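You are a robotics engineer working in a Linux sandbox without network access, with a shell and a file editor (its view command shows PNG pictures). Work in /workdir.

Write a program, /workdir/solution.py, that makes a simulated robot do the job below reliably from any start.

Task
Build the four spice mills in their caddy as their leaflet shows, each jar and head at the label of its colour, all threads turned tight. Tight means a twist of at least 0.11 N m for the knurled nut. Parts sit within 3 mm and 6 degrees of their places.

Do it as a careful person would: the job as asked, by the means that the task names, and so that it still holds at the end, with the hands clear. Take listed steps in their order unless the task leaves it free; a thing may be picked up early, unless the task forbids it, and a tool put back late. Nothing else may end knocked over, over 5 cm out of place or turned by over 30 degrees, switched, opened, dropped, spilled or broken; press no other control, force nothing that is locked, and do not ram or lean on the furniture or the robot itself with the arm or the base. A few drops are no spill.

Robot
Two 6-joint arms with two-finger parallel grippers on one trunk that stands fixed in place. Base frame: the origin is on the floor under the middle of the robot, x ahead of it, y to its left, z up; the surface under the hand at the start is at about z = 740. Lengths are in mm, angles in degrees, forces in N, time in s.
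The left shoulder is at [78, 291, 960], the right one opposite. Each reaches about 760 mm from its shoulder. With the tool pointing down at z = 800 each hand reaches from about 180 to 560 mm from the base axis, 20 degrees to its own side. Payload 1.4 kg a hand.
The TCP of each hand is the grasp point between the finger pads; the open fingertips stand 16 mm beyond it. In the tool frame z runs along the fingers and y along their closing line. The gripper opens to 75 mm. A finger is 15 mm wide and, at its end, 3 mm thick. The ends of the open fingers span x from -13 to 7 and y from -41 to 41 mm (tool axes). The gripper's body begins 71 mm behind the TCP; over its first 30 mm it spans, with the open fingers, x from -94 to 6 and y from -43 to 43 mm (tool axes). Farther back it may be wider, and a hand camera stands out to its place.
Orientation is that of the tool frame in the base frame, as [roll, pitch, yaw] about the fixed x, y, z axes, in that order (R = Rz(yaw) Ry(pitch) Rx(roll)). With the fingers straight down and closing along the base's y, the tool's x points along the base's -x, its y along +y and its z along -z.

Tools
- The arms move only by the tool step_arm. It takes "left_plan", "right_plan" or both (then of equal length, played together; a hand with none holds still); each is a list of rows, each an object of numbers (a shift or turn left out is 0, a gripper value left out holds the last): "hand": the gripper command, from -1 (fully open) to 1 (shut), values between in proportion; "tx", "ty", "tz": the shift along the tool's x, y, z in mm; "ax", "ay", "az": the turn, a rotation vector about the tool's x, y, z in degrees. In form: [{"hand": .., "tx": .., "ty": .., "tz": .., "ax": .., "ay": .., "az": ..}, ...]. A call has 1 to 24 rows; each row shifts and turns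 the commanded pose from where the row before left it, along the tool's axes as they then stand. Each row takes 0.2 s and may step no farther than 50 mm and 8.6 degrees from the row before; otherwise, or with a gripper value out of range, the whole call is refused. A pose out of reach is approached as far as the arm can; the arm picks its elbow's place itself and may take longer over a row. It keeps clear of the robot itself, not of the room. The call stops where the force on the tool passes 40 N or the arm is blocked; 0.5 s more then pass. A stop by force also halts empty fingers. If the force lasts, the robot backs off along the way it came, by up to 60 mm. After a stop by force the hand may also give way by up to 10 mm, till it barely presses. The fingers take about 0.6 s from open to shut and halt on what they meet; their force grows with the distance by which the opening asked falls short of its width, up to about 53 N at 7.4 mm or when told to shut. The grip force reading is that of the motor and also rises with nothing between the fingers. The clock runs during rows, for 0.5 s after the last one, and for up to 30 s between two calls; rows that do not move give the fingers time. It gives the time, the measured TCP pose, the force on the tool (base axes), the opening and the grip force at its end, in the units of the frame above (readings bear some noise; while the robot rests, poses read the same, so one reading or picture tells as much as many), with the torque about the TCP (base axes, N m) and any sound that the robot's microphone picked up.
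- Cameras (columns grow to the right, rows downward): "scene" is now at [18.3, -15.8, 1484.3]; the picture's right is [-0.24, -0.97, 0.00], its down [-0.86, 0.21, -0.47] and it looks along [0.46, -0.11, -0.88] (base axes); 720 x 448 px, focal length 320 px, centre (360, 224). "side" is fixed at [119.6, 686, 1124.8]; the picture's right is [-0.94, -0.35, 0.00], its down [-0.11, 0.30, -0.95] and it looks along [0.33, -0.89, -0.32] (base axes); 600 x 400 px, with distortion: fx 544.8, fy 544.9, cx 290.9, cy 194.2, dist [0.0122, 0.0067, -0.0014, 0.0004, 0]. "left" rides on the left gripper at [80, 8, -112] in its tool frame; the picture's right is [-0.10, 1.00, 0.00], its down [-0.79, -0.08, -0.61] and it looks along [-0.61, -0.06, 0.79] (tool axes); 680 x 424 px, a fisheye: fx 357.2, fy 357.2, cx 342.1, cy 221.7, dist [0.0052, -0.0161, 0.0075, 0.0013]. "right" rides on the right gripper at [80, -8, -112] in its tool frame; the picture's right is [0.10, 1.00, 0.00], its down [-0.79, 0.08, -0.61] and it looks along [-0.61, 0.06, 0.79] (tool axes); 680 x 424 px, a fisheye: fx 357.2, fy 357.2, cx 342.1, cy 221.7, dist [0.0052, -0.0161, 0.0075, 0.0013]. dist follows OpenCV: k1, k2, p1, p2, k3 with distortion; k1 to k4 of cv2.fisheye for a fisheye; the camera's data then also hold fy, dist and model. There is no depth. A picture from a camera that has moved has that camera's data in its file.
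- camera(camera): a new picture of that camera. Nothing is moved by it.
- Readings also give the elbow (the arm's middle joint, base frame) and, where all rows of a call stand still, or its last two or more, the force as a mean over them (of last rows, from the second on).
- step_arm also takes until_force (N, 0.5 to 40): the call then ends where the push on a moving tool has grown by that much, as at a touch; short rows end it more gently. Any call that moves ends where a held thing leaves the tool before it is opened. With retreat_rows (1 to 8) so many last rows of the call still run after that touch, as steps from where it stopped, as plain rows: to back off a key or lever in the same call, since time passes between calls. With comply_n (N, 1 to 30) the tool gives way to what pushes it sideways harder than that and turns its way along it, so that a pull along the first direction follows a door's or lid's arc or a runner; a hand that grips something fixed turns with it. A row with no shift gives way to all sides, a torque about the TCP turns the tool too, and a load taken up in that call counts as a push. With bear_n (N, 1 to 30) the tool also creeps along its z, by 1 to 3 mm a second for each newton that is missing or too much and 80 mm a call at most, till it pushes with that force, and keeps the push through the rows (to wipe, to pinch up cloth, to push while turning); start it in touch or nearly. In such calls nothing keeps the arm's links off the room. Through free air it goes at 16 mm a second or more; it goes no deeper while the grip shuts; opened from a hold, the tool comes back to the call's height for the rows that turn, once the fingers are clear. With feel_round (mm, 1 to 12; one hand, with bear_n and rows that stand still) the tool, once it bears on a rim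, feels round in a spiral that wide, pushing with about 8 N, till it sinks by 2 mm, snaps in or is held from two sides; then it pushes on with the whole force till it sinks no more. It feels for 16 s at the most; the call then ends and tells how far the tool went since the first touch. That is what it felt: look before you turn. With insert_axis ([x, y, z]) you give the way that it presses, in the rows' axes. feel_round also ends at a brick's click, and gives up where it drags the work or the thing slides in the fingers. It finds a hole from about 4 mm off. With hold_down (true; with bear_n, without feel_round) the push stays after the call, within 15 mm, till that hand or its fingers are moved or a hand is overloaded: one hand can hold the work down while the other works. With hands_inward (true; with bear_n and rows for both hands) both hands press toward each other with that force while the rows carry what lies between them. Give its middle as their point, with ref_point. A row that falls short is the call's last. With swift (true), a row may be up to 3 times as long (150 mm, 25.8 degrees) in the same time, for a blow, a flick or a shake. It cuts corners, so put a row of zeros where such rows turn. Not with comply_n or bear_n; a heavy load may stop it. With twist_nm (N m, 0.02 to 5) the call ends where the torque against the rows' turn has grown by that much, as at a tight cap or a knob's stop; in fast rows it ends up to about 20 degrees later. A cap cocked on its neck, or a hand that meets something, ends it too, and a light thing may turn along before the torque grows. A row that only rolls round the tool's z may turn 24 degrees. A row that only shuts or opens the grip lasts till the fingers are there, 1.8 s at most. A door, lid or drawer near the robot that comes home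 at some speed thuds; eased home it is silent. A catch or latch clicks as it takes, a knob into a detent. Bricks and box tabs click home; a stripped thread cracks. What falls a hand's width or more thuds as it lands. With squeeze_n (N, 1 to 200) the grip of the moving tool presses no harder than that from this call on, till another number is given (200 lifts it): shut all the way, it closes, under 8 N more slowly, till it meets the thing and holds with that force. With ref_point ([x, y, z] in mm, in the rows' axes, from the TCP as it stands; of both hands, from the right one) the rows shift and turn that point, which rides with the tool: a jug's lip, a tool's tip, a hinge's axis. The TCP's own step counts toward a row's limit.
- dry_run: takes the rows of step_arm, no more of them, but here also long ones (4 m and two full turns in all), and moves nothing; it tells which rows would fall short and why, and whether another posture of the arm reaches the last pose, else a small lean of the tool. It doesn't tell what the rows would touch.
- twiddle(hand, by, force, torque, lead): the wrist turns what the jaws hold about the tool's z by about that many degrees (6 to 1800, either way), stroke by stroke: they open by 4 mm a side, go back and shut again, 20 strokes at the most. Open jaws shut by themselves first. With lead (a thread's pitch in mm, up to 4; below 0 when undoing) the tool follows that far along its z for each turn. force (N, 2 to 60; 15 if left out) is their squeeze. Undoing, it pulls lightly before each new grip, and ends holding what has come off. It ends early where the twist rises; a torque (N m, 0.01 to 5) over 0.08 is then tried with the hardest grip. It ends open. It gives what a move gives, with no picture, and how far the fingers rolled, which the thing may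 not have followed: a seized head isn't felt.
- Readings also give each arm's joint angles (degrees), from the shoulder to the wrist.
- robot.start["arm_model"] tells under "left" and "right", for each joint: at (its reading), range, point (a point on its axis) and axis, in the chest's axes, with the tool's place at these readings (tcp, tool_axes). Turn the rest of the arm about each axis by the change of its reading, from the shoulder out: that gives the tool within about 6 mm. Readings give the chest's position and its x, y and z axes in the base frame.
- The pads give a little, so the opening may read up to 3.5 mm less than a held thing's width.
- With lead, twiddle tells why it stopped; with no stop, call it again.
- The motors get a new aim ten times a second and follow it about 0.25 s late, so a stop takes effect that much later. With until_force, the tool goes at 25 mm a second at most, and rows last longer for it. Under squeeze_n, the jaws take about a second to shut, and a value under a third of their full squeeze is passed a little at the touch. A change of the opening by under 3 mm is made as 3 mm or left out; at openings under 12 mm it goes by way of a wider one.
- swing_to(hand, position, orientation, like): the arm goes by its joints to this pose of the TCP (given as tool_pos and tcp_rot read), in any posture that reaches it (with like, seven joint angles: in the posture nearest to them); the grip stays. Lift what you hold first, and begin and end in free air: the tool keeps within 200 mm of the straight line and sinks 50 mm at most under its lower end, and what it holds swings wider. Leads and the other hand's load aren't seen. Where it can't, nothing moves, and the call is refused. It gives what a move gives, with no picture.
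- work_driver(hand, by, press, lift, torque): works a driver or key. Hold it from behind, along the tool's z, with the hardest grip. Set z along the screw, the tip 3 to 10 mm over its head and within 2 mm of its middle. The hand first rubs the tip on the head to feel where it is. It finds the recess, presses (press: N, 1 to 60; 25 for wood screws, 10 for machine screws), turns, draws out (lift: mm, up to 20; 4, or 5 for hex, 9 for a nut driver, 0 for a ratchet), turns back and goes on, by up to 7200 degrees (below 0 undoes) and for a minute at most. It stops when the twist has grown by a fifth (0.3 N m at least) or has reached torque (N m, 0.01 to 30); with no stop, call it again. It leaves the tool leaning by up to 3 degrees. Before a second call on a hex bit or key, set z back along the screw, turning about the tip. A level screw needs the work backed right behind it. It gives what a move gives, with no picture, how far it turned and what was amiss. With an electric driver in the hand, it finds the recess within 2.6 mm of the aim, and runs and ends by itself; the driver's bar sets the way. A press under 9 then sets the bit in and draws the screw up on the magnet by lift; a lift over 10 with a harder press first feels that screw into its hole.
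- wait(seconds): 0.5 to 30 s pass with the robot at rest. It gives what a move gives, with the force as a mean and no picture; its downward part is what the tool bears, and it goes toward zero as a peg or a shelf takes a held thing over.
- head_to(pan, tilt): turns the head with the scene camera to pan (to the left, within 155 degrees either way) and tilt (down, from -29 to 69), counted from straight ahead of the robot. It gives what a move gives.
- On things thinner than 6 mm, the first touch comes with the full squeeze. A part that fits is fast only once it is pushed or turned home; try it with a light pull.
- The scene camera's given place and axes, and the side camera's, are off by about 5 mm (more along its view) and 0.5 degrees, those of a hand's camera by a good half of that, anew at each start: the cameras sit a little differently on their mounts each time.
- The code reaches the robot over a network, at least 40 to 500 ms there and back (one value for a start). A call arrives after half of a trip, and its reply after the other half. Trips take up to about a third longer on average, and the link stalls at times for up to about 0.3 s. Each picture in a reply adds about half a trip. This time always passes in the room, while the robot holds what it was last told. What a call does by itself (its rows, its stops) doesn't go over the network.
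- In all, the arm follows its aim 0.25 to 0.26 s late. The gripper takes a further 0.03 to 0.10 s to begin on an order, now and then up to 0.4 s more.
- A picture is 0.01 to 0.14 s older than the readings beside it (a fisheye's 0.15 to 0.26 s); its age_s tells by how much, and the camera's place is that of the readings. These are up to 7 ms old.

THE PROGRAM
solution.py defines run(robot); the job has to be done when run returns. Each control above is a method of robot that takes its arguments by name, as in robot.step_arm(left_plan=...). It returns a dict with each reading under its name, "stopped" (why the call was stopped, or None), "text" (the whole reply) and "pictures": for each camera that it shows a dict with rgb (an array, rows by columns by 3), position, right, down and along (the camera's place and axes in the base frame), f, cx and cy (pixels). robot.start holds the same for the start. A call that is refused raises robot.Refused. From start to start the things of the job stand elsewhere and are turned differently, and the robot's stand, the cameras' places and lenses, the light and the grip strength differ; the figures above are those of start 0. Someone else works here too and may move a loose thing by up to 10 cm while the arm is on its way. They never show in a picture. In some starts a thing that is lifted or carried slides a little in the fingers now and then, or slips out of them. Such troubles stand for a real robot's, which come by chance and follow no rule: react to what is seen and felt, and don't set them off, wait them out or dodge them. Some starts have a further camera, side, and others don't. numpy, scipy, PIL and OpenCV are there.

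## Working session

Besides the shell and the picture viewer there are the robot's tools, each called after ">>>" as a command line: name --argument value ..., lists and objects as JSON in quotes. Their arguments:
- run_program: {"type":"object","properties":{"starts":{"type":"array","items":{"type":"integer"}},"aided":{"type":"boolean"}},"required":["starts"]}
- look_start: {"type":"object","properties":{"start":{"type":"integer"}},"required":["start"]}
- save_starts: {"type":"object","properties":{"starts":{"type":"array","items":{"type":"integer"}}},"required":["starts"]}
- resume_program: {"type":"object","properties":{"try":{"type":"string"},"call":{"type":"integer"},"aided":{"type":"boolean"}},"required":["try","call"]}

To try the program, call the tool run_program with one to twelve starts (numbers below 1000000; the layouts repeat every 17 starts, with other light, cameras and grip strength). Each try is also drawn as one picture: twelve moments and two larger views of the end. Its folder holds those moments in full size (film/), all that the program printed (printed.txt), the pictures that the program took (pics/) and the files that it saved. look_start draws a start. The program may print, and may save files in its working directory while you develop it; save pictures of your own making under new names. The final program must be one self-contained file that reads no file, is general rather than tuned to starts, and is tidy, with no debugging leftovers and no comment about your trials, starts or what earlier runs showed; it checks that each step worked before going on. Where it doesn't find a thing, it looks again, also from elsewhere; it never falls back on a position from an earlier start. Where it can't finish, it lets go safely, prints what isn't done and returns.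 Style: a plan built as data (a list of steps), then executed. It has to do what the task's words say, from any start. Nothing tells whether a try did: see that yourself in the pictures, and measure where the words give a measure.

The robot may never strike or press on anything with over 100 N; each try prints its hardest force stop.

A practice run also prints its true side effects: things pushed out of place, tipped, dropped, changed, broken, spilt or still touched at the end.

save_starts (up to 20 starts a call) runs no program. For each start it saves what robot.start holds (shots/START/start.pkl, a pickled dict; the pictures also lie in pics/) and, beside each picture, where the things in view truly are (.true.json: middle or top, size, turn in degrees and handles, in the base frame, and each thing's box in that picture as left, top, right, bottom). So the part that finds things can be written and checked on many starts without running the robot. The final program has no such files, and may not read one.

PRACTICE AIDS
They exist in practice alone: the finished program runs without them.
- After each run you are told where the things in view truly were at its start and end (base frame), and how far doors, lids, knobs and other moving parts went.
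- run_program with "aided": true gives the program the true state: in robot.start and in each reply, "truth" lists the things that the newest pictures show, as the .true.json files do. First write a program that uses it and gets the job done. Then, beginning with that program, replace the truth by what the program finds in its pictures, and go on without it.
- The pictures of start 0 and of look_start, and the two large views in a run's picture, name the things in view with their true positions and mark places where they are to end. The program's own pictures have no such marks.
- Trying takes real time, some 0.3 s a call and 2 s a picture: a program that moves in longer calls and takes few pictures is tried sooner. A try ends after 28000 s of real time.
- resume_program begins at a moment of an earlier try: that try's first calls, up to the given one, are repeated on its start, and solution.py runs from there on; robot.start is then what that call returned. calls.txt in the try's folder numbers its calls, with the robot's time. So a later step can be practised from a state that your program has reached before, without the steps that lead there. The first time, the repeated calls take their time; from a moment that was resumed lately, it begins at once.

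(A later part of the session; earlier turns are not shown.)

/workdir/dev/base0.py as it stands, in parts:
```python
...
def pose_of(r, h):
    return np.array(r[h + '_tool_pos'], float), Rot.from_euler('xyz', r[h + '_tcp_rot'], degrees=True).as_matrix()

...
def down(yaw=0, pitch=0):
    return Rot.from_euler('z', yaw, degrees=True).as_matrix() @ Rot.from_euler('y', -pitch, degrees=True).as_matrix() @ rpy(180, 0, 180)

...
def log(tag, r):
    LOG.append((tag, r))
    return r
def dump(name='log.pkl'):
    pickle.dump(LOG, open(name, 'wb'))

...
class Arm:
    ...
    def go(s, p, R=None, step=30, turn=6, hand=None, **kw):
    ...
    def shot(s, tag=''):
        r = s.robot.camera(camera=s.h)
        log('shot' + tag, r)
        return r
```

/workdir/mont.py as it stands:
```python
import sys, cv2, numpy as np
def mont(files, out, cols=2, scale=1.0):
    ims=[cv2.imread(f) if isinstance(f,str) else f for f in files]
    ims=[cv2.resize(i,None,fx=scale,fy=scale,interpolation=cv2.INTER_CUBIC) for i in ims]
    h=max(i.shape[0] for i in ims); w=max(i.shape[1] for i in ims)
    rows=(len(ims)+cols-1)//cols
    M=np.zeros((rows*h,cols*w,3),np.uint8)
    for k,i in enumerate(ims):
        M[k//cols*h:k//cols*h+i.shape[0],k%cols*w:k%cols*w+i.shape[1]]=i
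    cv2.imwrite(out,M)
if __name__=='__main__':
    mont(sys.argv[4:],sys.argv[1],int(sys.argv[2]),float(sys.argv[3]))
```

```bash
cd /workdir; cat runs/003_start0/printed.txt | head -90; ls runs/003_start0 runs/003_start0/*/; head -20 runs/003_start0/calls.txt
```

```text
/workdir/runs/003_start0 ['.link', 'solution.py', 'printed.txt', 'pics'] ['Refused', 'start']
left cmd [ 250.  330. 1000.] err [10.7  0.2  0.3] [ 0.92 -1.09  1.61] F [1.6, 0.4, -0.5] None [] 2.0
time: 2.0
left_tool_pos: [260.7, 330.2, 1000.3]
left_tcp_rot: [179.1, 1.1, -178.4]
left_ft_force: [1.6, 0.4, -0.5]
left_moment: [0.02, -0.05, 0.02]
left_grip_width: 75.0
left_grasp_force: 0.0
left_joint angles: [-6.7, -6.4, 0.0, 105.8, 79.4, 90.8, -5.1]
left_elbow: [51.0, 299.0, 1222.0]
right_tool_pos: [299.9, -145.1, 1007.7]
right_tcp_rot: [178.6, 0.5, -179.3]
right_ft_force: [0.2, -0.1, -0.8]
right_moment: [0.0, -0.02, -0.05]
right_grip_width: 75.0
right_grasp_force: 0.0
right_joint angles: [28.2, 10.6, 0.0, 86.6, 81.7, 89.0, 27.6]
right_elbow: [119.8, -268.0, 1219.0]
left joints allow a turn about the tool's z of: [120.0, -130.0]
chest position: [0.1, 0.2, 960.0]
chest axes: [[1.0, 0.0, 0.0], [0.0, 1.0, 0.0], [0.0, 0.0, 1.0]]
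head pan, tilt: [-13.9, 61.9]
right cmd [ 250. -480. 1000.] err [-9.2  7.2 -0.2] [ 0.31  1.3  -1.3 ] F [-1.6, 2.4, -2.0] None [] 5.0
time: 6.2
left_tool_pos: [259.9, 331.1, 1000.2]
left_tcp_rot: [179.1, 0.9, -179.6]
left_ft_force: [2.0, -1.1, 1.1]
left_moment: [0.04, -0.04, 0.04]
left_grip_width: 75.0
left_grasp_force: 0.0
left_joint angles: [-6.8, -6.4, 0.0, 105.9, 79.5, 90.8, -6.4]
left_elbow: [51.0, 299.0, 1222.0]
right_tool_pos: [241.9, -475.1, 1001.0]
right_tcp_rot: [179.8, -1.0, 179.8]
right_ft_force: [-1.9, 1.8, -1.1]
right_moment: [0.01, 0.03, -0.02]
right_grip_width: 75.0
right_grasp_force: 0.0
right_joint angles: [-37.5, 3.9, 0.0, 96.0, 81.1, 90.5, -37.3]
right_elbow: [90.0, -323.1, 1223.2]
chest position: [0.1, 0.2, 960.0]
chest axes: [[1.0, 0.0, 0.0], [0.0, 1.0, 0.0], [0.0, 0.0, 1.0]]
head pan, tilt: [-15.0, 54.9] []
taken ['stopped', 'text', 'taken', 'truth', 'pictures']
right cmd [ 450. -120.  960.] err [-11.1  -4.2  -2.4] [-0.2  2.   1.4] F [-1.7, -0.7, -1.7] None [] 9.7
right cmd [ 450. -200.  960.] err [-0.9 -4.1 -8.1] [-1.29  1.81 -1.83] F [2.7, 0.3, 1.0] None [] 11.0
right cmd [ 450. -280.  960.] err [-2.  -3.8 -8.1] [-0.76  2.21 -1.93] F [2.9, 0.3, 1.1] None [] 12.3
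right cmd [ 450. -120.  880.] err [-10.2  -2.8   1.4] [-0.11  1.7   1.56] F [-2.3, -0.3, 0.2] None [] 14.2
right cmd [ 450. -200.  880.] err [-4.1 -3.2 -7.3] [-1.44  2.21 -1.65] F [2.5, 0.7, 0.2] None [] 15.7
right cmd [ 450. -280.  880.] err [ -3.3  -3.6 -11.3] [-0.98  2.61 -1.74] F [3.4, -0.1, -0.5] None [] 17.0
right cmd [ 450. -280.  880.] err [ 8.1 -0.4  2.8] [-0.61 -3.5  -0.22] F [-3.4, -0.4, -0.3] None [] 18.7
right cmd [ 380. -200.  880.] err [-3.4 -4.8 -5.3] [-1.22  2.59  1.03] F [3.1, 0.1, 1.0] None [] 20.1
right cmd [ 380. -200.  880.] err [-2.5 -3.4 -6.7] [-1.21  2.2   0.32] F [2.9, 0.4, -0.6] None [] 20.9
right cmd [ 380. -200.  880.] err [-2.5 -3.4 -6.7] [-1.21  2.2   0.32] F [4.0, 1.0, 0.5] None [] 21.8
right cmd [317. -74. 880.] err [-5.2 -7.9 -4.6] [-1.52  1.68  1.32] F [0.2, 0.3, -0.5] None [] 23.4
right cmd [317. -74. 800.] err [-0.8 -2.4  9.7] [-0.5  0.4  0.4] F [-0.6, 0.2, 0.1] None [] 24.5
right cmd [317. -74. 880.] err [  3.7   0.5 -13.4] [ 0.1 -0.4  0.4] F [-0.2, 0.5, -1.7] None [] 25.9
right cmd [387. -94. 880.] err [3.8 2.9 2.9] [ 0.88 -2.21 -1.18] F [-2.4, -1.9, 0.8] None [] 27.0
right cmd [387. -94. 800.] err [-2.6 -0.2 11.6] [-0.5  0.3 -0.6] F [-0.2, 0.5, 1.5] None [] 28.2
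right cmd [387. -94. 880.] err [  2.9   1.8 -15.4] [-0.2 -0.2 -0.6] F [0.2, -0.5, -1.4] None [] 29.5
right cmd [ 300. -280.  880.] err [-4.1  0.7 -1.5] [-0.97  2.31 -1.68] F [2.4, 0.4, -0.1] None [] 31.5
right cmd [ 300. -280.  800.] err [-6.4 -0.3  6.7] [-0.89  1.2  -0.49] F [-0.3, 0.8, 1.0] None [] 32.7
right cmd [ 300. -280.  880.] err [ 2.4 -0.2 -9.2] [-0.7 -0.8 -0.4] F [0.2, 0.2, -1.1] None [] 34.0
right cmd [ 327. -434.  880.] err [ 2.3 -1.9  1.9] [-1.72 -1.48 -1.52] F [-1.7, 1.1, -0.5] None [] 35.8
right cmd [ 327. -434.  810.] err [-2.8 -0.8  9.5] [-0.69  0.9  -0.69] F [0.3, 0.8, 1.1] None [] 37.0
right cmd [ 327. -434.  880.] err [  2.8  -3.2 -10.6] [-1.    0.01 -0.6 ] F [-0.1, 0.1, -2.0] None [] 38.4
right cmd [ 433. -404.  880.] err [ 5.  -6.6  3.4] [-1.48 -2.61  0.67] F [-3.3, 1.5, -0.4] None [] 39.8
right cmd [ 433. -404.  810.] err [-3.6 -4.1 11.1] [-0.6  0.4  0.1] F [-0.6, -0.5, 1.5] None [] 40.9
right cmd [ 433. -404.  880.] err [  1.   -5.2 -17.4] [-0.6  0.6  0.1] F [-0.1, -0.2, 0.2] None [] 42.3
right cmd [ 440. -200.  880.] err [ 3.1 -4.5  0. ] [ 0.11 -1.4   1.2 ] F [-3.2, 0.4, -1.0] None [] 44.3
right cmd [ 440. -200.  820.] err [-2.8 -3.4  9.8] [-0.3  0.8  0.4] F [0.4, 0.0, 0.9] None [] 45.2
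right cmd [ 300. -300.  950.] err [ 9.8 -0.4 -2.8] [-0.41 -1.5  -1.01] F [2.4, 0.5, 0.8] None [] 47.6
left cmd [302. 121. 950.] err [-6.2 10.   2.1] [ 0.91  0.59 -1.4 ] F [-1.6, 1.8, -1.2] None [] 49.8
left cmd [302. 121. 890.] err [-2.   5.9 10.1] [ 0.8  0.5 -0.6] F [-0.3, 1.1, 0.7] None [] 50.9
left cmd [302. 121. 950.] err [  7.7   0.3 -11.5] [ 0.3 -0.5 -0.5] F [0.6, 0.6, -0.2] None [] 52.0
runs/003_start0:
calls.txt
film
film.png
log.pkl
pics
printed.txt
solution.py

runs/003_start0/film/:
00_0s.png
01_6s.png
02_6s.png
03_12s.png
04_19s.png
05_25s.png
06_25s.png
07_30s.png
08_36s.png
09_41s.png
10_48s.png
11_52s.png

runs/003_start0/pics/:
000_left.json
000_left.png
000_right.json
000_right.png
000_scene.json
000_scene.png
000_side.json
000_side.png
005_scene.json
005_scene.png
007_right.json
007_right.png
009_right.json
009_right.png
012_right.json
012_right.png
014_right.json
014_right.png
016_right.json
016_right.png
018_right.json
018_right.png
023_right.json
023_right.png
028_right.json
028_right.png
032_right.json
032_right.png
037_right.json
037_right.png
042_right.json
042_right.png
047_right.json
047_right.png
051_right.json
051_right.png
055_left.json
055_left.png
057_left.json
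057_left.png
1 2.0 s step_arm
2 5.0 s step_arm
3 6.2 s head_to
4 6.2 s camera
5 9.7 s step_arm
6 9.8 s camera
7 11.0 s step_arm
8 11.1 s camera
9 12.3 s step_arm
10 12.4 s camera
11 14.2 s step_arm
12 14.4 s camera
13 15.7 s step_arm
14 15.7 s camera
15 17.0 s step_arm
16 17.1 s camera
17 18.7 s step_arm
18 20.1 s step_arm
19 20.9 s step_arm
20 20.9 s camera
```

View /workdir/runs/003_start0/film.png

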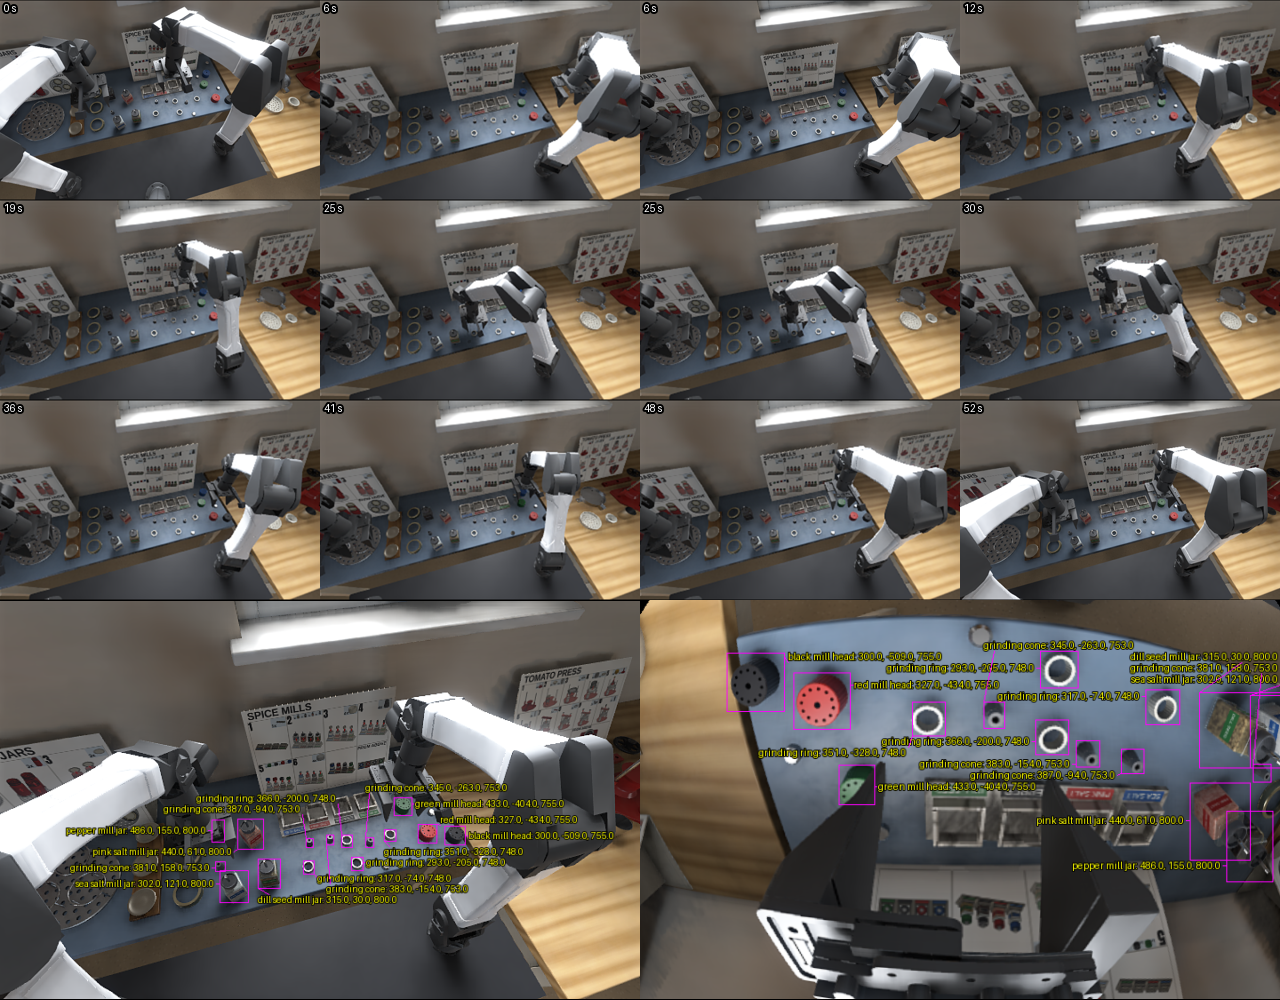

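```bash
cd /workdir; python3 - <<'E'
import cv2
from mont import mont
P='runs/003_start0/pics/'
mont([cv2.rotate(cv2.imread(P+f'{n:03d}_right.png'),cv2.ROTATE_180) for n in (7,9,12,14,16,18)],'v/a.png',2,1.3)
mont([cv2.rotate(cv2.imread(P+f),cv2.ROTATE_180) for f in ('028_right.png','032_right.png','037_right.png','042_right.png','051_right.png','057_left.png')],'v/b.png',2,1.3)
E
```

```text
(no output)
```

View /workdir/v/a.png

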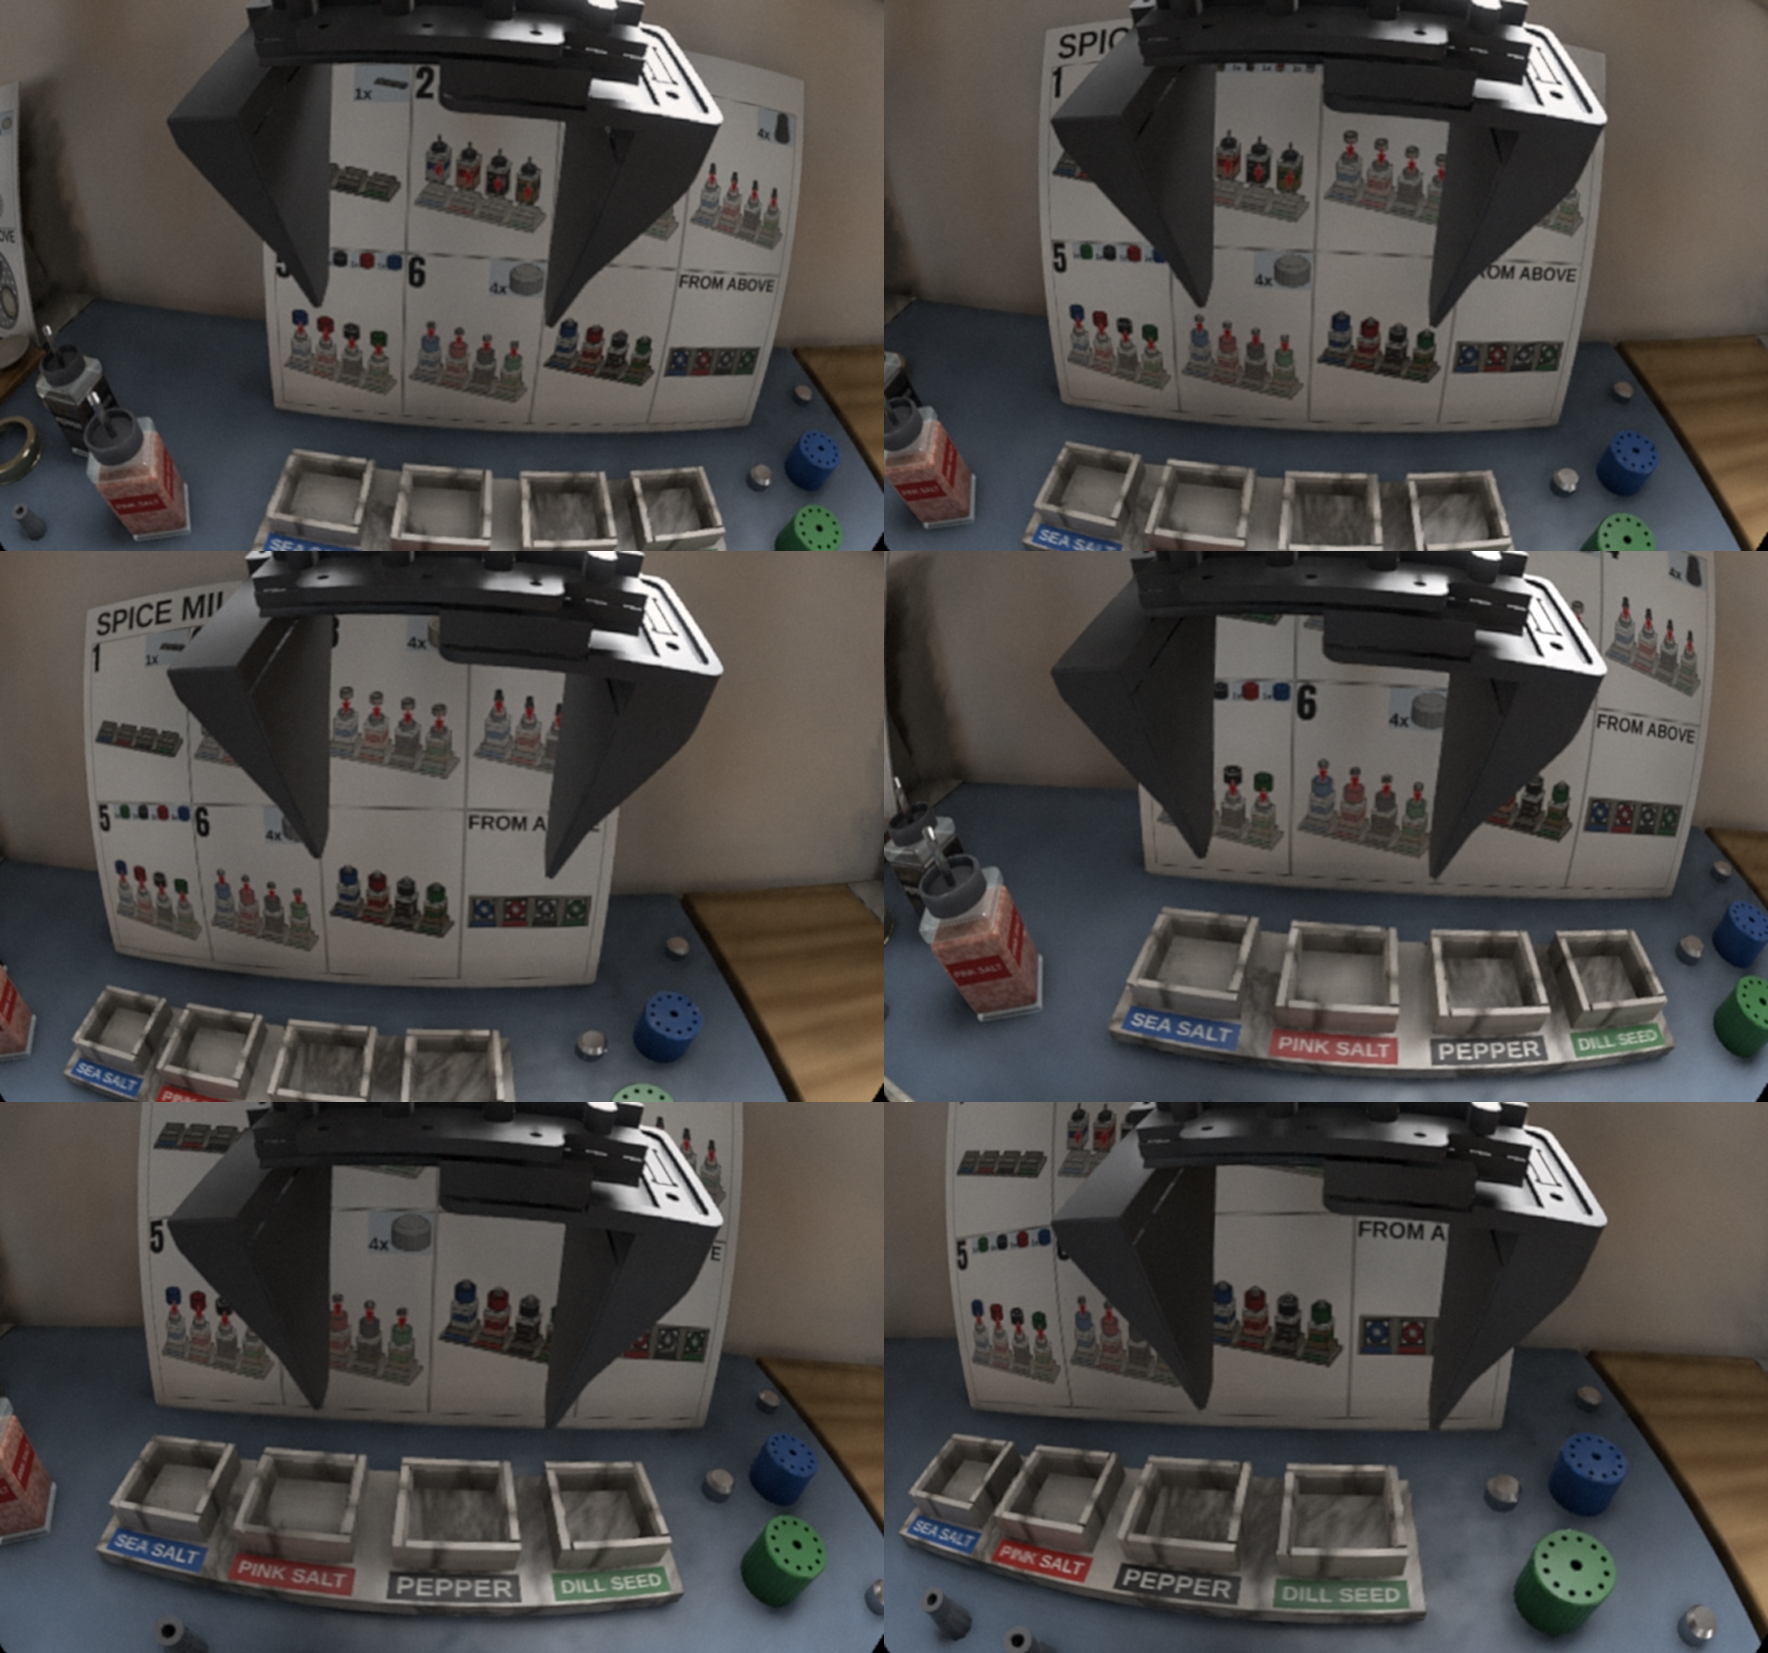

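View /workdir/v/b.png

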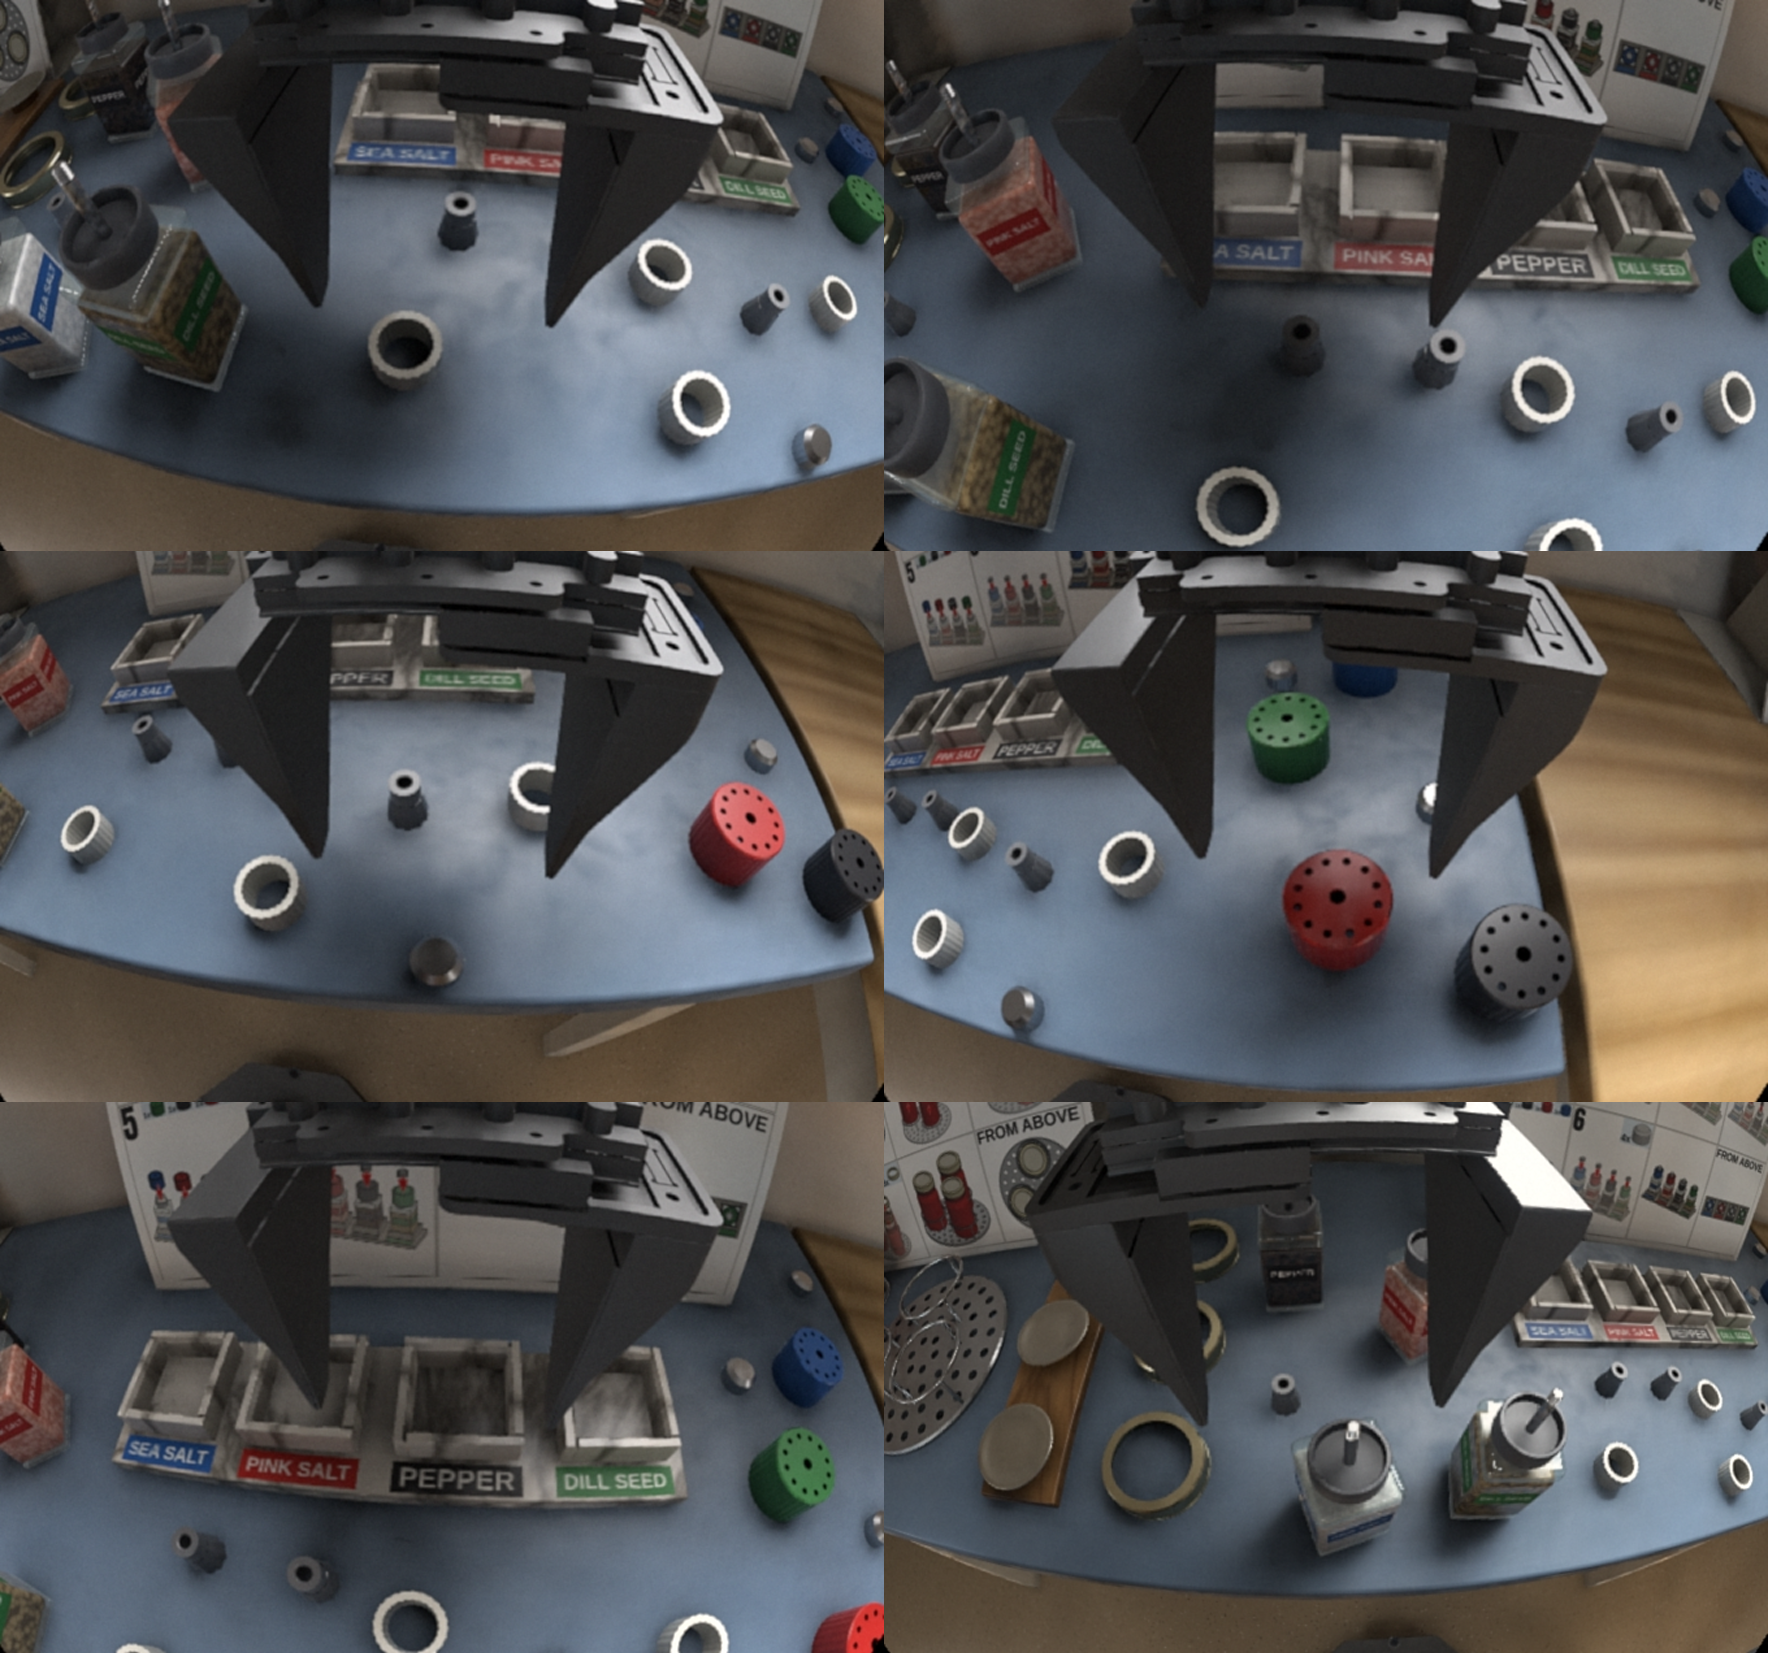

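```bash
cd /workdir; cat > dev/kin0.py <<'E'
import pickle, numpy as np
from scipy.spatial.transform import Rotation as Rot
from scipy.optimize import least_squares
np.set_printoptions(precision=2, suppress=True, linewidth=200)
for s in (0,1,2):
    d=pickle.load(open(f'shots/{s}/start.pkl','rb'))
    for h in ('left','right'):
        m=d['arm_model'][h]
        idx=[0,1,3,4,5,6]
        at=np.radians(np.array(m['at'])[idx]); P=np.array(m['point'])[idx]; A=np.array(m['axis'])[idx]
        A/=np.linalg.norm(A,axis=1)[:,None]
        # bring to the reference posture
        ref=np.radians([0,0,90,90,90,0])
        T=np.eye(4); Ps=[];As=[]
        for i in range(6):
            Ps.append(T[:3,:3]@P[i]+T[:3,3]); As.append(T[:3,:3]@A[i])
            R=Rot.from_rotvec(A[i]*(ref[i]-at[i])).as_matrix(); M=np.eye(4); M[:3,:3]=R; M[:3,3]=P[i]-R@P[i]
            T=T@M
        print(s,h); print(np.hstack([Ps,As]).round(3)); print(T[:3,:3]@m['tcp']+T[:3,3], (T[:3,:3]@np.array(m['tool_axes']).T).round(3).tolist())
E
python3 dev/kin0.py
```

```text
0 left
[[ 60.   300.   -40.9    0.     0.    -1.  ]
 [ 80.   299.92  -0.     0.     1.     0.  ]
 [ 80.07 299.95 264.     0.     1.    -0.  ]
 [324.98 299.9  323.99   0.     1.     0.  ]
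 [364.54 299.95 249.99   1.    -0.    -0.  ]
 [324.98 300.02 214.66   0.     0.     1.  ]]
[280.93 300.02  83.68] [[-1.0, 0.0, -0.0], [0.0, 1.0, -0.0], [0.0, -0.0, -1.0]]
0 right
[[  60.   -300.    -40.9     0.      0.      1.  ]
 [  80.   -299.95    0.      0.      1.      0.  ]
 [  79.98 -299.92  264.01    0.      1.      0.  ]
 [ 325.01 -300.05  323.98    0.      1.      0.  ]
 [ 364.45 -300.02  250.06   -1.      0.     -0.  ]
 [ 324.99 -299.98  214.76    0.     -0.     -1.  ]]
[ 281.05 -300.02   83.68] [[-1.0, -0.0, 0.0], [-0.0, 1.0, -0.0], [-0.0, 0.0, -1.0]]
1 left
[[ 60.   300.   -40.9    0.     0.    -1.  ]
 [ 79.98 299.98   0.    -0.     1.     0.  ]
 [ 79.99 299.99 264.02  -0.     1.     0.  ]
 [325.01 300.   323.95  -0.     1.     0.  ]
 [364.49 300.02 250.02   1.    -0.    -0.  ]
 [325.04 300.02 214.75   0.     0.     1.  ]]
[281.03 300.    83.71] [[-1.0, 0.0, -0.0], [-0.0, 1.0, -0.0], [0.0, -0.0, -1.0]]
1 right
[[  60.   -300.    -40.9     0.      0.      1.  ]
 [  79.96 -299.96   -0.     -0.      1.      0.  ]
 [  80.02 -300.01  264.05   -0.      1.     -0.  ]
 [ 325.03 -299.97  324.01   -0.      1.     -0.  ]
 [ 364.55 -299.98  250.     -1.     -0.     -0.  ]
 [ 325.01 -299.96  214.7     0.      0.     -1.  ]]
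[ 280.99 -300.02   83.73] [[-1.0, -0.0, 0.0], [-0.0, 1.0, 0.0], [-0.0, 0.0, -1.0]]
2 left
[[ 60.   300.   -40.9    0.     0.    -1.  ]
 [ 79.96 299.99   0.    -0.     1.     0.  ]
 [ 79.96 299.99 263.98  -0.     1.    -0.  ]
 [324.97 299.94 324.07  -0.     1.     0.  ]
 [364.47 300.01 250.01   1.     0.     0.  ]
 [324.98 300.05 214.75  -0.    -0.     1.  ]]
[280.98 299.97  83.76] [[-1.0, -0.0, 0.0], [-0.0, 1.0, 0.0], [-0.0, 0.0, -1.0]]
2 right
[[  60.   -300.    -40.9     0.      0.      1.  ]
 [  79.94 -299.97    0.     -0.      1.      0.  ]
 [  80.02 -299.95  264.02   -0.      1.      0.  ]
 [ 324.97 -299.96  324.02   -0.      1.     -0.  ]
 [ 364.46 -299.97  250.08   -1.     -0.     -0.  ]
 [ 325.07 -299.99  214.7     0.     -0.     -1.  ]]
[ 281.04 -300.02   83.74] [[-1.0, -0.0, 0.0], [-0.0, 1.0, -0.0], [-0.0, -0.0, -1.0]]
```

```bash
cd /workdir; cat > dev/kin.py <<'E'
import numpy as np
from scipy.spatial.transform import Rotation as Rot

def rodrigues(v):
    th = np.linalg.norm(v)
    if th < 1e-12:
        return np.eye(3)
    x, y, z = v / th
    K = np.array([[0, -z, y], [z, 0, -x], [-y, x, 0]])
    return np.eye(3) + np.sin(th) * K + (1 - np.cos(th)) * K @ K

def rotvec(R):
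    return Rot.from_matrix(R).as_rotvec()

class Chain:
    def __init__(s, start, h):
        m = start['arm_model'][h]
        s.idx = [i for i, a in enumerate(m['axis']) if any(a)]
        s.at = np.radians(np.array(m['at'])[s.idx])
        s.lim = np.radians(np.array(m['range'])[s.idx])
        C = np.array(start['chest axes']).T; c = np.array(start['chest position'])
        C = np.eye(3); c = np.array([0, 0, 960.])
        s.P = np.array(m['point'])[s.idx] @ C.T + c
        s.A = np.array(m['axis'])[s.idx] @ C.T
        s.A /= np.linalg.norm(s.A, axis=1)[:, None]
        s.p0 = C @ m['tcp'] + c
        s.R0 = Rot.from_matrix(C @ np.array(m['tool_axes']).T).as_matrix()
    def frames(s, q):
        R, t = np.eye(3), np.zeros(3)
        P, A = [], []
        for i in range(6):
            P.append(R @ s.P[i] + t); A.append(R @ s.A[i])
            M = rodrigues(s.A[i] * (q[i] - s.at[i]))
            t = t + R @ (s.P[i] - M @ s.P[i]); R = R @ M
        return R @ s.p0 + t, R @ s.R0, np.array(P), np.array(A)
    def fk(s, q):
        return s.frames(q)[:2]
    def jac(s, q):
        p, R, P, A = s.frames(q)
        return p, R, np.vstack([np.cross(A, p - P).T, A.T])
    def ik(s, p, R, q):
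        q = np.array(q, float)
        W = np.array([1, 1, 1, 200, 200, 200.])
        for _ in range(40):
            p1, R1, J = s.jac(q)
            e = np.r_[p - p1, rotvec(R @ R1.T)] * W
            if np.abs(e).max() < 1e-3: break
            J = J * W[:, None]
            d = np.linalg.solve(J.T @ J + 10 * np.eye(6), J.T @ e)
            q = q + d * min(1, 0.4 / np.abs(d).max())
        return q, np.linalg.norm(e)
E
cat > dev/an1.py <<'E'
import sys; sys.path.insert(0,'dev')
from kin import *; from base0 import *
np.set_printoptions(precision=2, suppress=True, linewidth=200)
L=pickle.load(open(sys.argv[1],'rb'))
st=L[0][1]; C={h:Chain(st,h) for h in ('left','right')}
prev={h:np.radians(np.array(st[h+'_joint angles'])[C[h].idx]) for h in C}
for tag,r in L:
    if tag=='go':
        h,p,R=r['cmd']; c=C[h]
        q=np.radians(np.array(r[h+'_joint angles'])[c.idx])
        p1,R1=c.fk(q); p2,R2=pose_of(r,h)
        qc,e=c.ik(p,R,q)
        print(h,'fk-read',p1-p2,np.degrees(rotvec(R1@R2.T)),'dq',np.degrees(q-prev[h]).round(0),'cmd-q',np.degrees(qc-q),round(e,2))
        prev[h]=q
E
python3 dev/an1.py runs/003_start0/log.pkl
```

```text
left fk-read [ 0.41 -0.28  0.14] [ 0.   -0.02 -0.01] dq [-35. -16.  13.   3.   0. -32.] cmd-q [-0.6  -1.34  1.45  1.09 -0.8  -2.19] 0.0
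right fk-read [ 0.22 -0.05  0.03] [0.06 0.04 0.01] dq [-66.  -7.  10.  -1.   2. -64.] cmd-q [-0.17  1.21 -1.6  -0.91 -0.5  -1.47] 0.0
right fk-read [ 0.08 -0.1   0.07] [ 0.01 -0.02 -0.07] dq [ 65.  14.  -5. -35.  11.  59.] cmd-q [ 0.27  1.11 -1.46 -1.25  1.38  1.13] 0.0
right fk-read [ 0.04 -0.22  0.13] [ 0.04 -0.09 -0.08] dq [-11.  -4.   7.  -4.  -2.  -8.] cmd-q [ 0.08 -1.61  0.73 -1.33 -1.49 -1.3 ] 0.0
right fk-read [-0.23 -0.35 -0.42] [ 0.    0.05 -0.04] dq [-13.  -3.   4.  -2.  -6. -11.] cmd-q [ 0.12 -1.67  0.7  -1.39 -1.44 -1.32] 0.0
right fk-read [-0.4  -0.08 -0.35] [0.03 0.11 0.03] dq [23. 15. -4. -4.  7. 19.] cmd-q [ 0.1   1.11 -1.   -1.53  1.31  1.31] 0.0
right fk-read [ 0.23  0.03 -0.39] [0.03 0.   0.03] dq [-11.  -3.   7.  -4.  -2.  -8.] cmd-q [-0.15 -1.71  1.07 -2.05 -1.39 -1.34] 0.0
right fk-read [0.41 0.21 0.42] [-0.01 -0.05  0.07] dq [-12.  -2.   4.  -3.  -5. -11.] cmd-q [-0.01 -2.3   1.05 -1.4  -1.45 -1.21] 0.0
right fk-read [ 0.07 -0.19 -0.15] [-0.02  0.06 -0.  ] dq [ -0.  18. -32.  32.  -2.  -1.] cmd-q [-0.16  1.72 -1.73  3.42 -0.8  -0.35] 0.0
right fk-read [-0.3 -0.3 -0.2] [ 0.01  0.09 -0.01] dq [12. -9. 17. -2. -0. 11.] cmd-q [ 0.27 -2.08  1.25 -2.06 -0.5   1.27] 0.0
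right fk-read [-0.04 -0.17 -0.03] [ 0.08  0.08 -0.01] dq [ 0.  0.  0. -1.  0.  1.] cmd-q [ 0.17 -2.08  1.05 -1.46 -0.5   0.47] 0.0
right fk-read [-0.04 -0.17 -0.03] [ 0.08  0.08 -0.01] dq [0. 0. 0. 0. 0. 0.] cmd-q [ 0.17 -2.08  1.05 -1.46 -0.5   0.47] 0.0
right fk-read [ 0.14 -0.11  0.14] [ 0.07 -0.02 -0.02] dq [21. -2.  2. -0. -0. 20.] cmd-q [ 0.31 -0.6  -0.53 -1.07 -0.2   1.61] 0.0
right fk-read [ 0.02 -0.1   0.36] [-0.01 -0.04  0.  ] dq [  0.   6.   7. -14.   0.   1.] cmd-q [ 0.11  1.04  0.88 -2.52 -0.2   0.51] 0.0
right fk-read [ 0.22 -0.31 -0.13] [-0.02 -0.05  0.  ] dq [-0. -5. -6. 10.  0. -0.] cmd-q [ 0.21 -1.3  -1.23  2.93 -0.2   0.61] 0.0
right fk-read [-0.4   0.2  -0.42] [ 0.01  0.06 -0.02] dq [ -7.   8. -16.   7.   0.  -6.] cmd-q [-0.15  1.51 -1.55  2.35 -0.3  -1.35] 0.0
right fk-read [-0.15  0.25  0.07] [-0.   -0.02  0.  ] dq [  0.   6.   7. -10.   0.  -1.] cmd-q [-0.25  1.24  0.69 -2.42 -0.3  -0.85] 0.0
right fk-read [ 0.59  0.04 -0.1 ] [-0.01 -0.04  0.  ] dq [-0. -3. -7. 10.  0. -0.] cmd-q [-0.05 -1.59 -0.95  2.65 -0.3  -0.65] 0.0
right fk-read [ 0.13 -0.21  0.02] [-0.05 -0.   -0.  ] dq [-25. -29.  39.  -7.   1. -24.] cmd-q [-0.36 -1.55  0.94 -1.78 -0.8  -2.06] 0.0
right fk-read [ 0.06  0.1  -0.11] [ 0.   -0.08  0.1 ] dq [  0.   7.  10. -18.   0.  -1.] cmd-q [-0.46  1.16  0.1  -2.45 -0.8  -0.86] 0.0
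right fk-read [ 0.31 -0.3   0.13] [-0.03 -0.07  0.  ] dq [-0. -8. -7. 14.  0. -0.] cmd-q [-0.26 -0.65 -1.36  2.82 -0.8  -0.66] 0.0
right fk-read [ 0.01 -0.39  0.3 ] [-0.01 -0.09  0.01] dq [-28.   9. -14.   4.   0. -26.] cmd-q [-0.11  1.34 -1.01  1.78 -1.   -1.61] 0.0
right fk-read [0.24 0.29 0.22] [ 0.06 -0.1   0.  ] dq [  0.   7.   6. -11.  -0.  -1.] cmd-q [-0.11  1.12  0.79 -2.4  -0.9  -0.81] 0.0
right fk-read [-0.02  0.33 -0.79] [ 0.05  0.06 -0.  ] dq [ 0. -5. -6. 10.  0. -0.] cmd-q [-0.11 -1.46 -0.81  2.58 -0.9  -0.71] 0.0
right fk-read [-0.41 -0.23 -0.46] [ 0.1   0.07 -0.08] dq [  9.  16. -29.  10.  -0.   8.] cmd-q [ 0.4   1.59 -1.54  2.76 -0.7   1.  ] 0.0
right fk-read [0.07 0.43 0.09] [-0.    0.06  0.1 ] dq [ 0.  5.  6. -8.  0.  0.] cmd-q [ 0.3   1.26  0.45 -2.   -0.7   0.5 ] 0.0
right fk-read [0.04 0.37 0.31] [ 0.02 -0.04  0.1 ] dq [ 0. -2. -7.  9.  0.  0.] cmd-q [ 0.3  -1.82 -1.04  2.46 -0.7   0.5 ] 0.0
right fk-read [ 0.08 -0.02 -0.36] [-0.03  0.08 -0.  ] dq [27. -1. -2.  2. -1. 26.] cmd-q [ 0.48  0.81 -1.21  1.71 -0.2   1.68] 0.0
right fk-read [ 0.25  0.05 -0.07] [ 0.03 -0.05  0.  ] dq [ 0.  4.  5. -7. -0.  1.] cmd-q [ 0.28  0.72  0.95 -2.46 -0.1   0.68] 0.0
right fk-read [-0.13  0.06 -0.02] [ 0.03 -0.01 -0.1 ] dq [-13. -39.  27.   9.   0. -12.] cmd-q [ 0.01 -0.77  0.42  1.86 -0.4  -1.09] 0.0
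left fk-read [-0.13 -0.28 -0.2 ] [ 0.03  0.02 -0.01] dq [ 38.  20. -10.  -8.  -0.  35.] cmd-q [ 0.44  1.28 -1.29 -0.99 -0.5   1.85] 0.0
left fk-read [ 0.07 -0.19  0.02] [ 0.04 -0.07 -0.01] dq [  0.   3.   8. -11.   0.   1.] cmd-q [ 0.34  0.86  1.19 -2.86 -0.5   0.95] 0.0
left fk-read [-0.11  0.16 -0.33] [ 0.02  0.08 -0.01] dq [-0. -0. -9.  8.  0.  0.] cmd-q [ 0.44 -1.52 -0.69  2.41 -0.5   0.95] 0.0
```

```bash
cd /workdir; cat > dev/e2.py <<'E'
def run(robot):
    L, R = Arm(robot, 'left'), Arm(robot, 'right')
    log('start', robot.start)
    rng = np.random.default_rng(1)
    L.go([250, 330, 1000], down())
    R.go([250, -480, 1000], down())
    robot.head_to(pan=-15, tilt=55)
    log('scene', robot.camera(camera='scene'))
    for A, h in ((R, 'right'), (L, 'left')):
        c = Chain(robot.start, h)
        q = c.at
        n = 0
        poses = []
        while len(poses) < 45:
            y = rng.uniform(-470, 120) if h == 'right' else rng.uniform(-250, 250)
            z = rng.uniform(830, 980) if -380 < y < -130 or y < -400 else rng.uniform(915, 990)
            p = np.array([rng.uniform(260, 450), y, z])
            pit = rng.uniform(-15, 40)
            yaw = rng.uniform(-70, 70) + (0 if h == 'right' else -25)
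            Rm = down(yaw, pit) @ rodrigues(np.radians([rng.uniform(-8, 8), 0, 0]))
            q1, e = c.ik(p, Rm, c.at)
            if e > 0.1 or (q1 < c.lim[:, 0] + .1).any() or (q1 > c.lim[:, 1] - .1).any() or np.degrees(q1[2]) < 25: continue
            poses.append((p, Rm))
        cur = A.p
        while poses:
            k = int(np.argmin([np.linalg.norm(p - cur) + 100 * np.linalg.norm(rotvec(Rm @ A.R.T)) for p, Rm in poses]))
            p, Rm = poses.pop(k); cur = p
            if min(p[2], A.p[2]) < 915 and max(p[1], A.p[1]) > -130:
                A.go([A.p[0], A.p[1], max(930, A.p[2])]); A.go([p[0], p[1], max(930, p[2])], Rm)
            A.go(p, Rm)
            log('wait', robot.wait(seconds=0.6))
            A.shot()
        A.go([A.p[0], A.p[1], 980])
        A.go([250, -480 if h == 'right' else 330, 1000], down())
    dump()
E
cat dev/base0.py dev/kin.py dev/e2.py > solution.py
```

```text
(no output)
```

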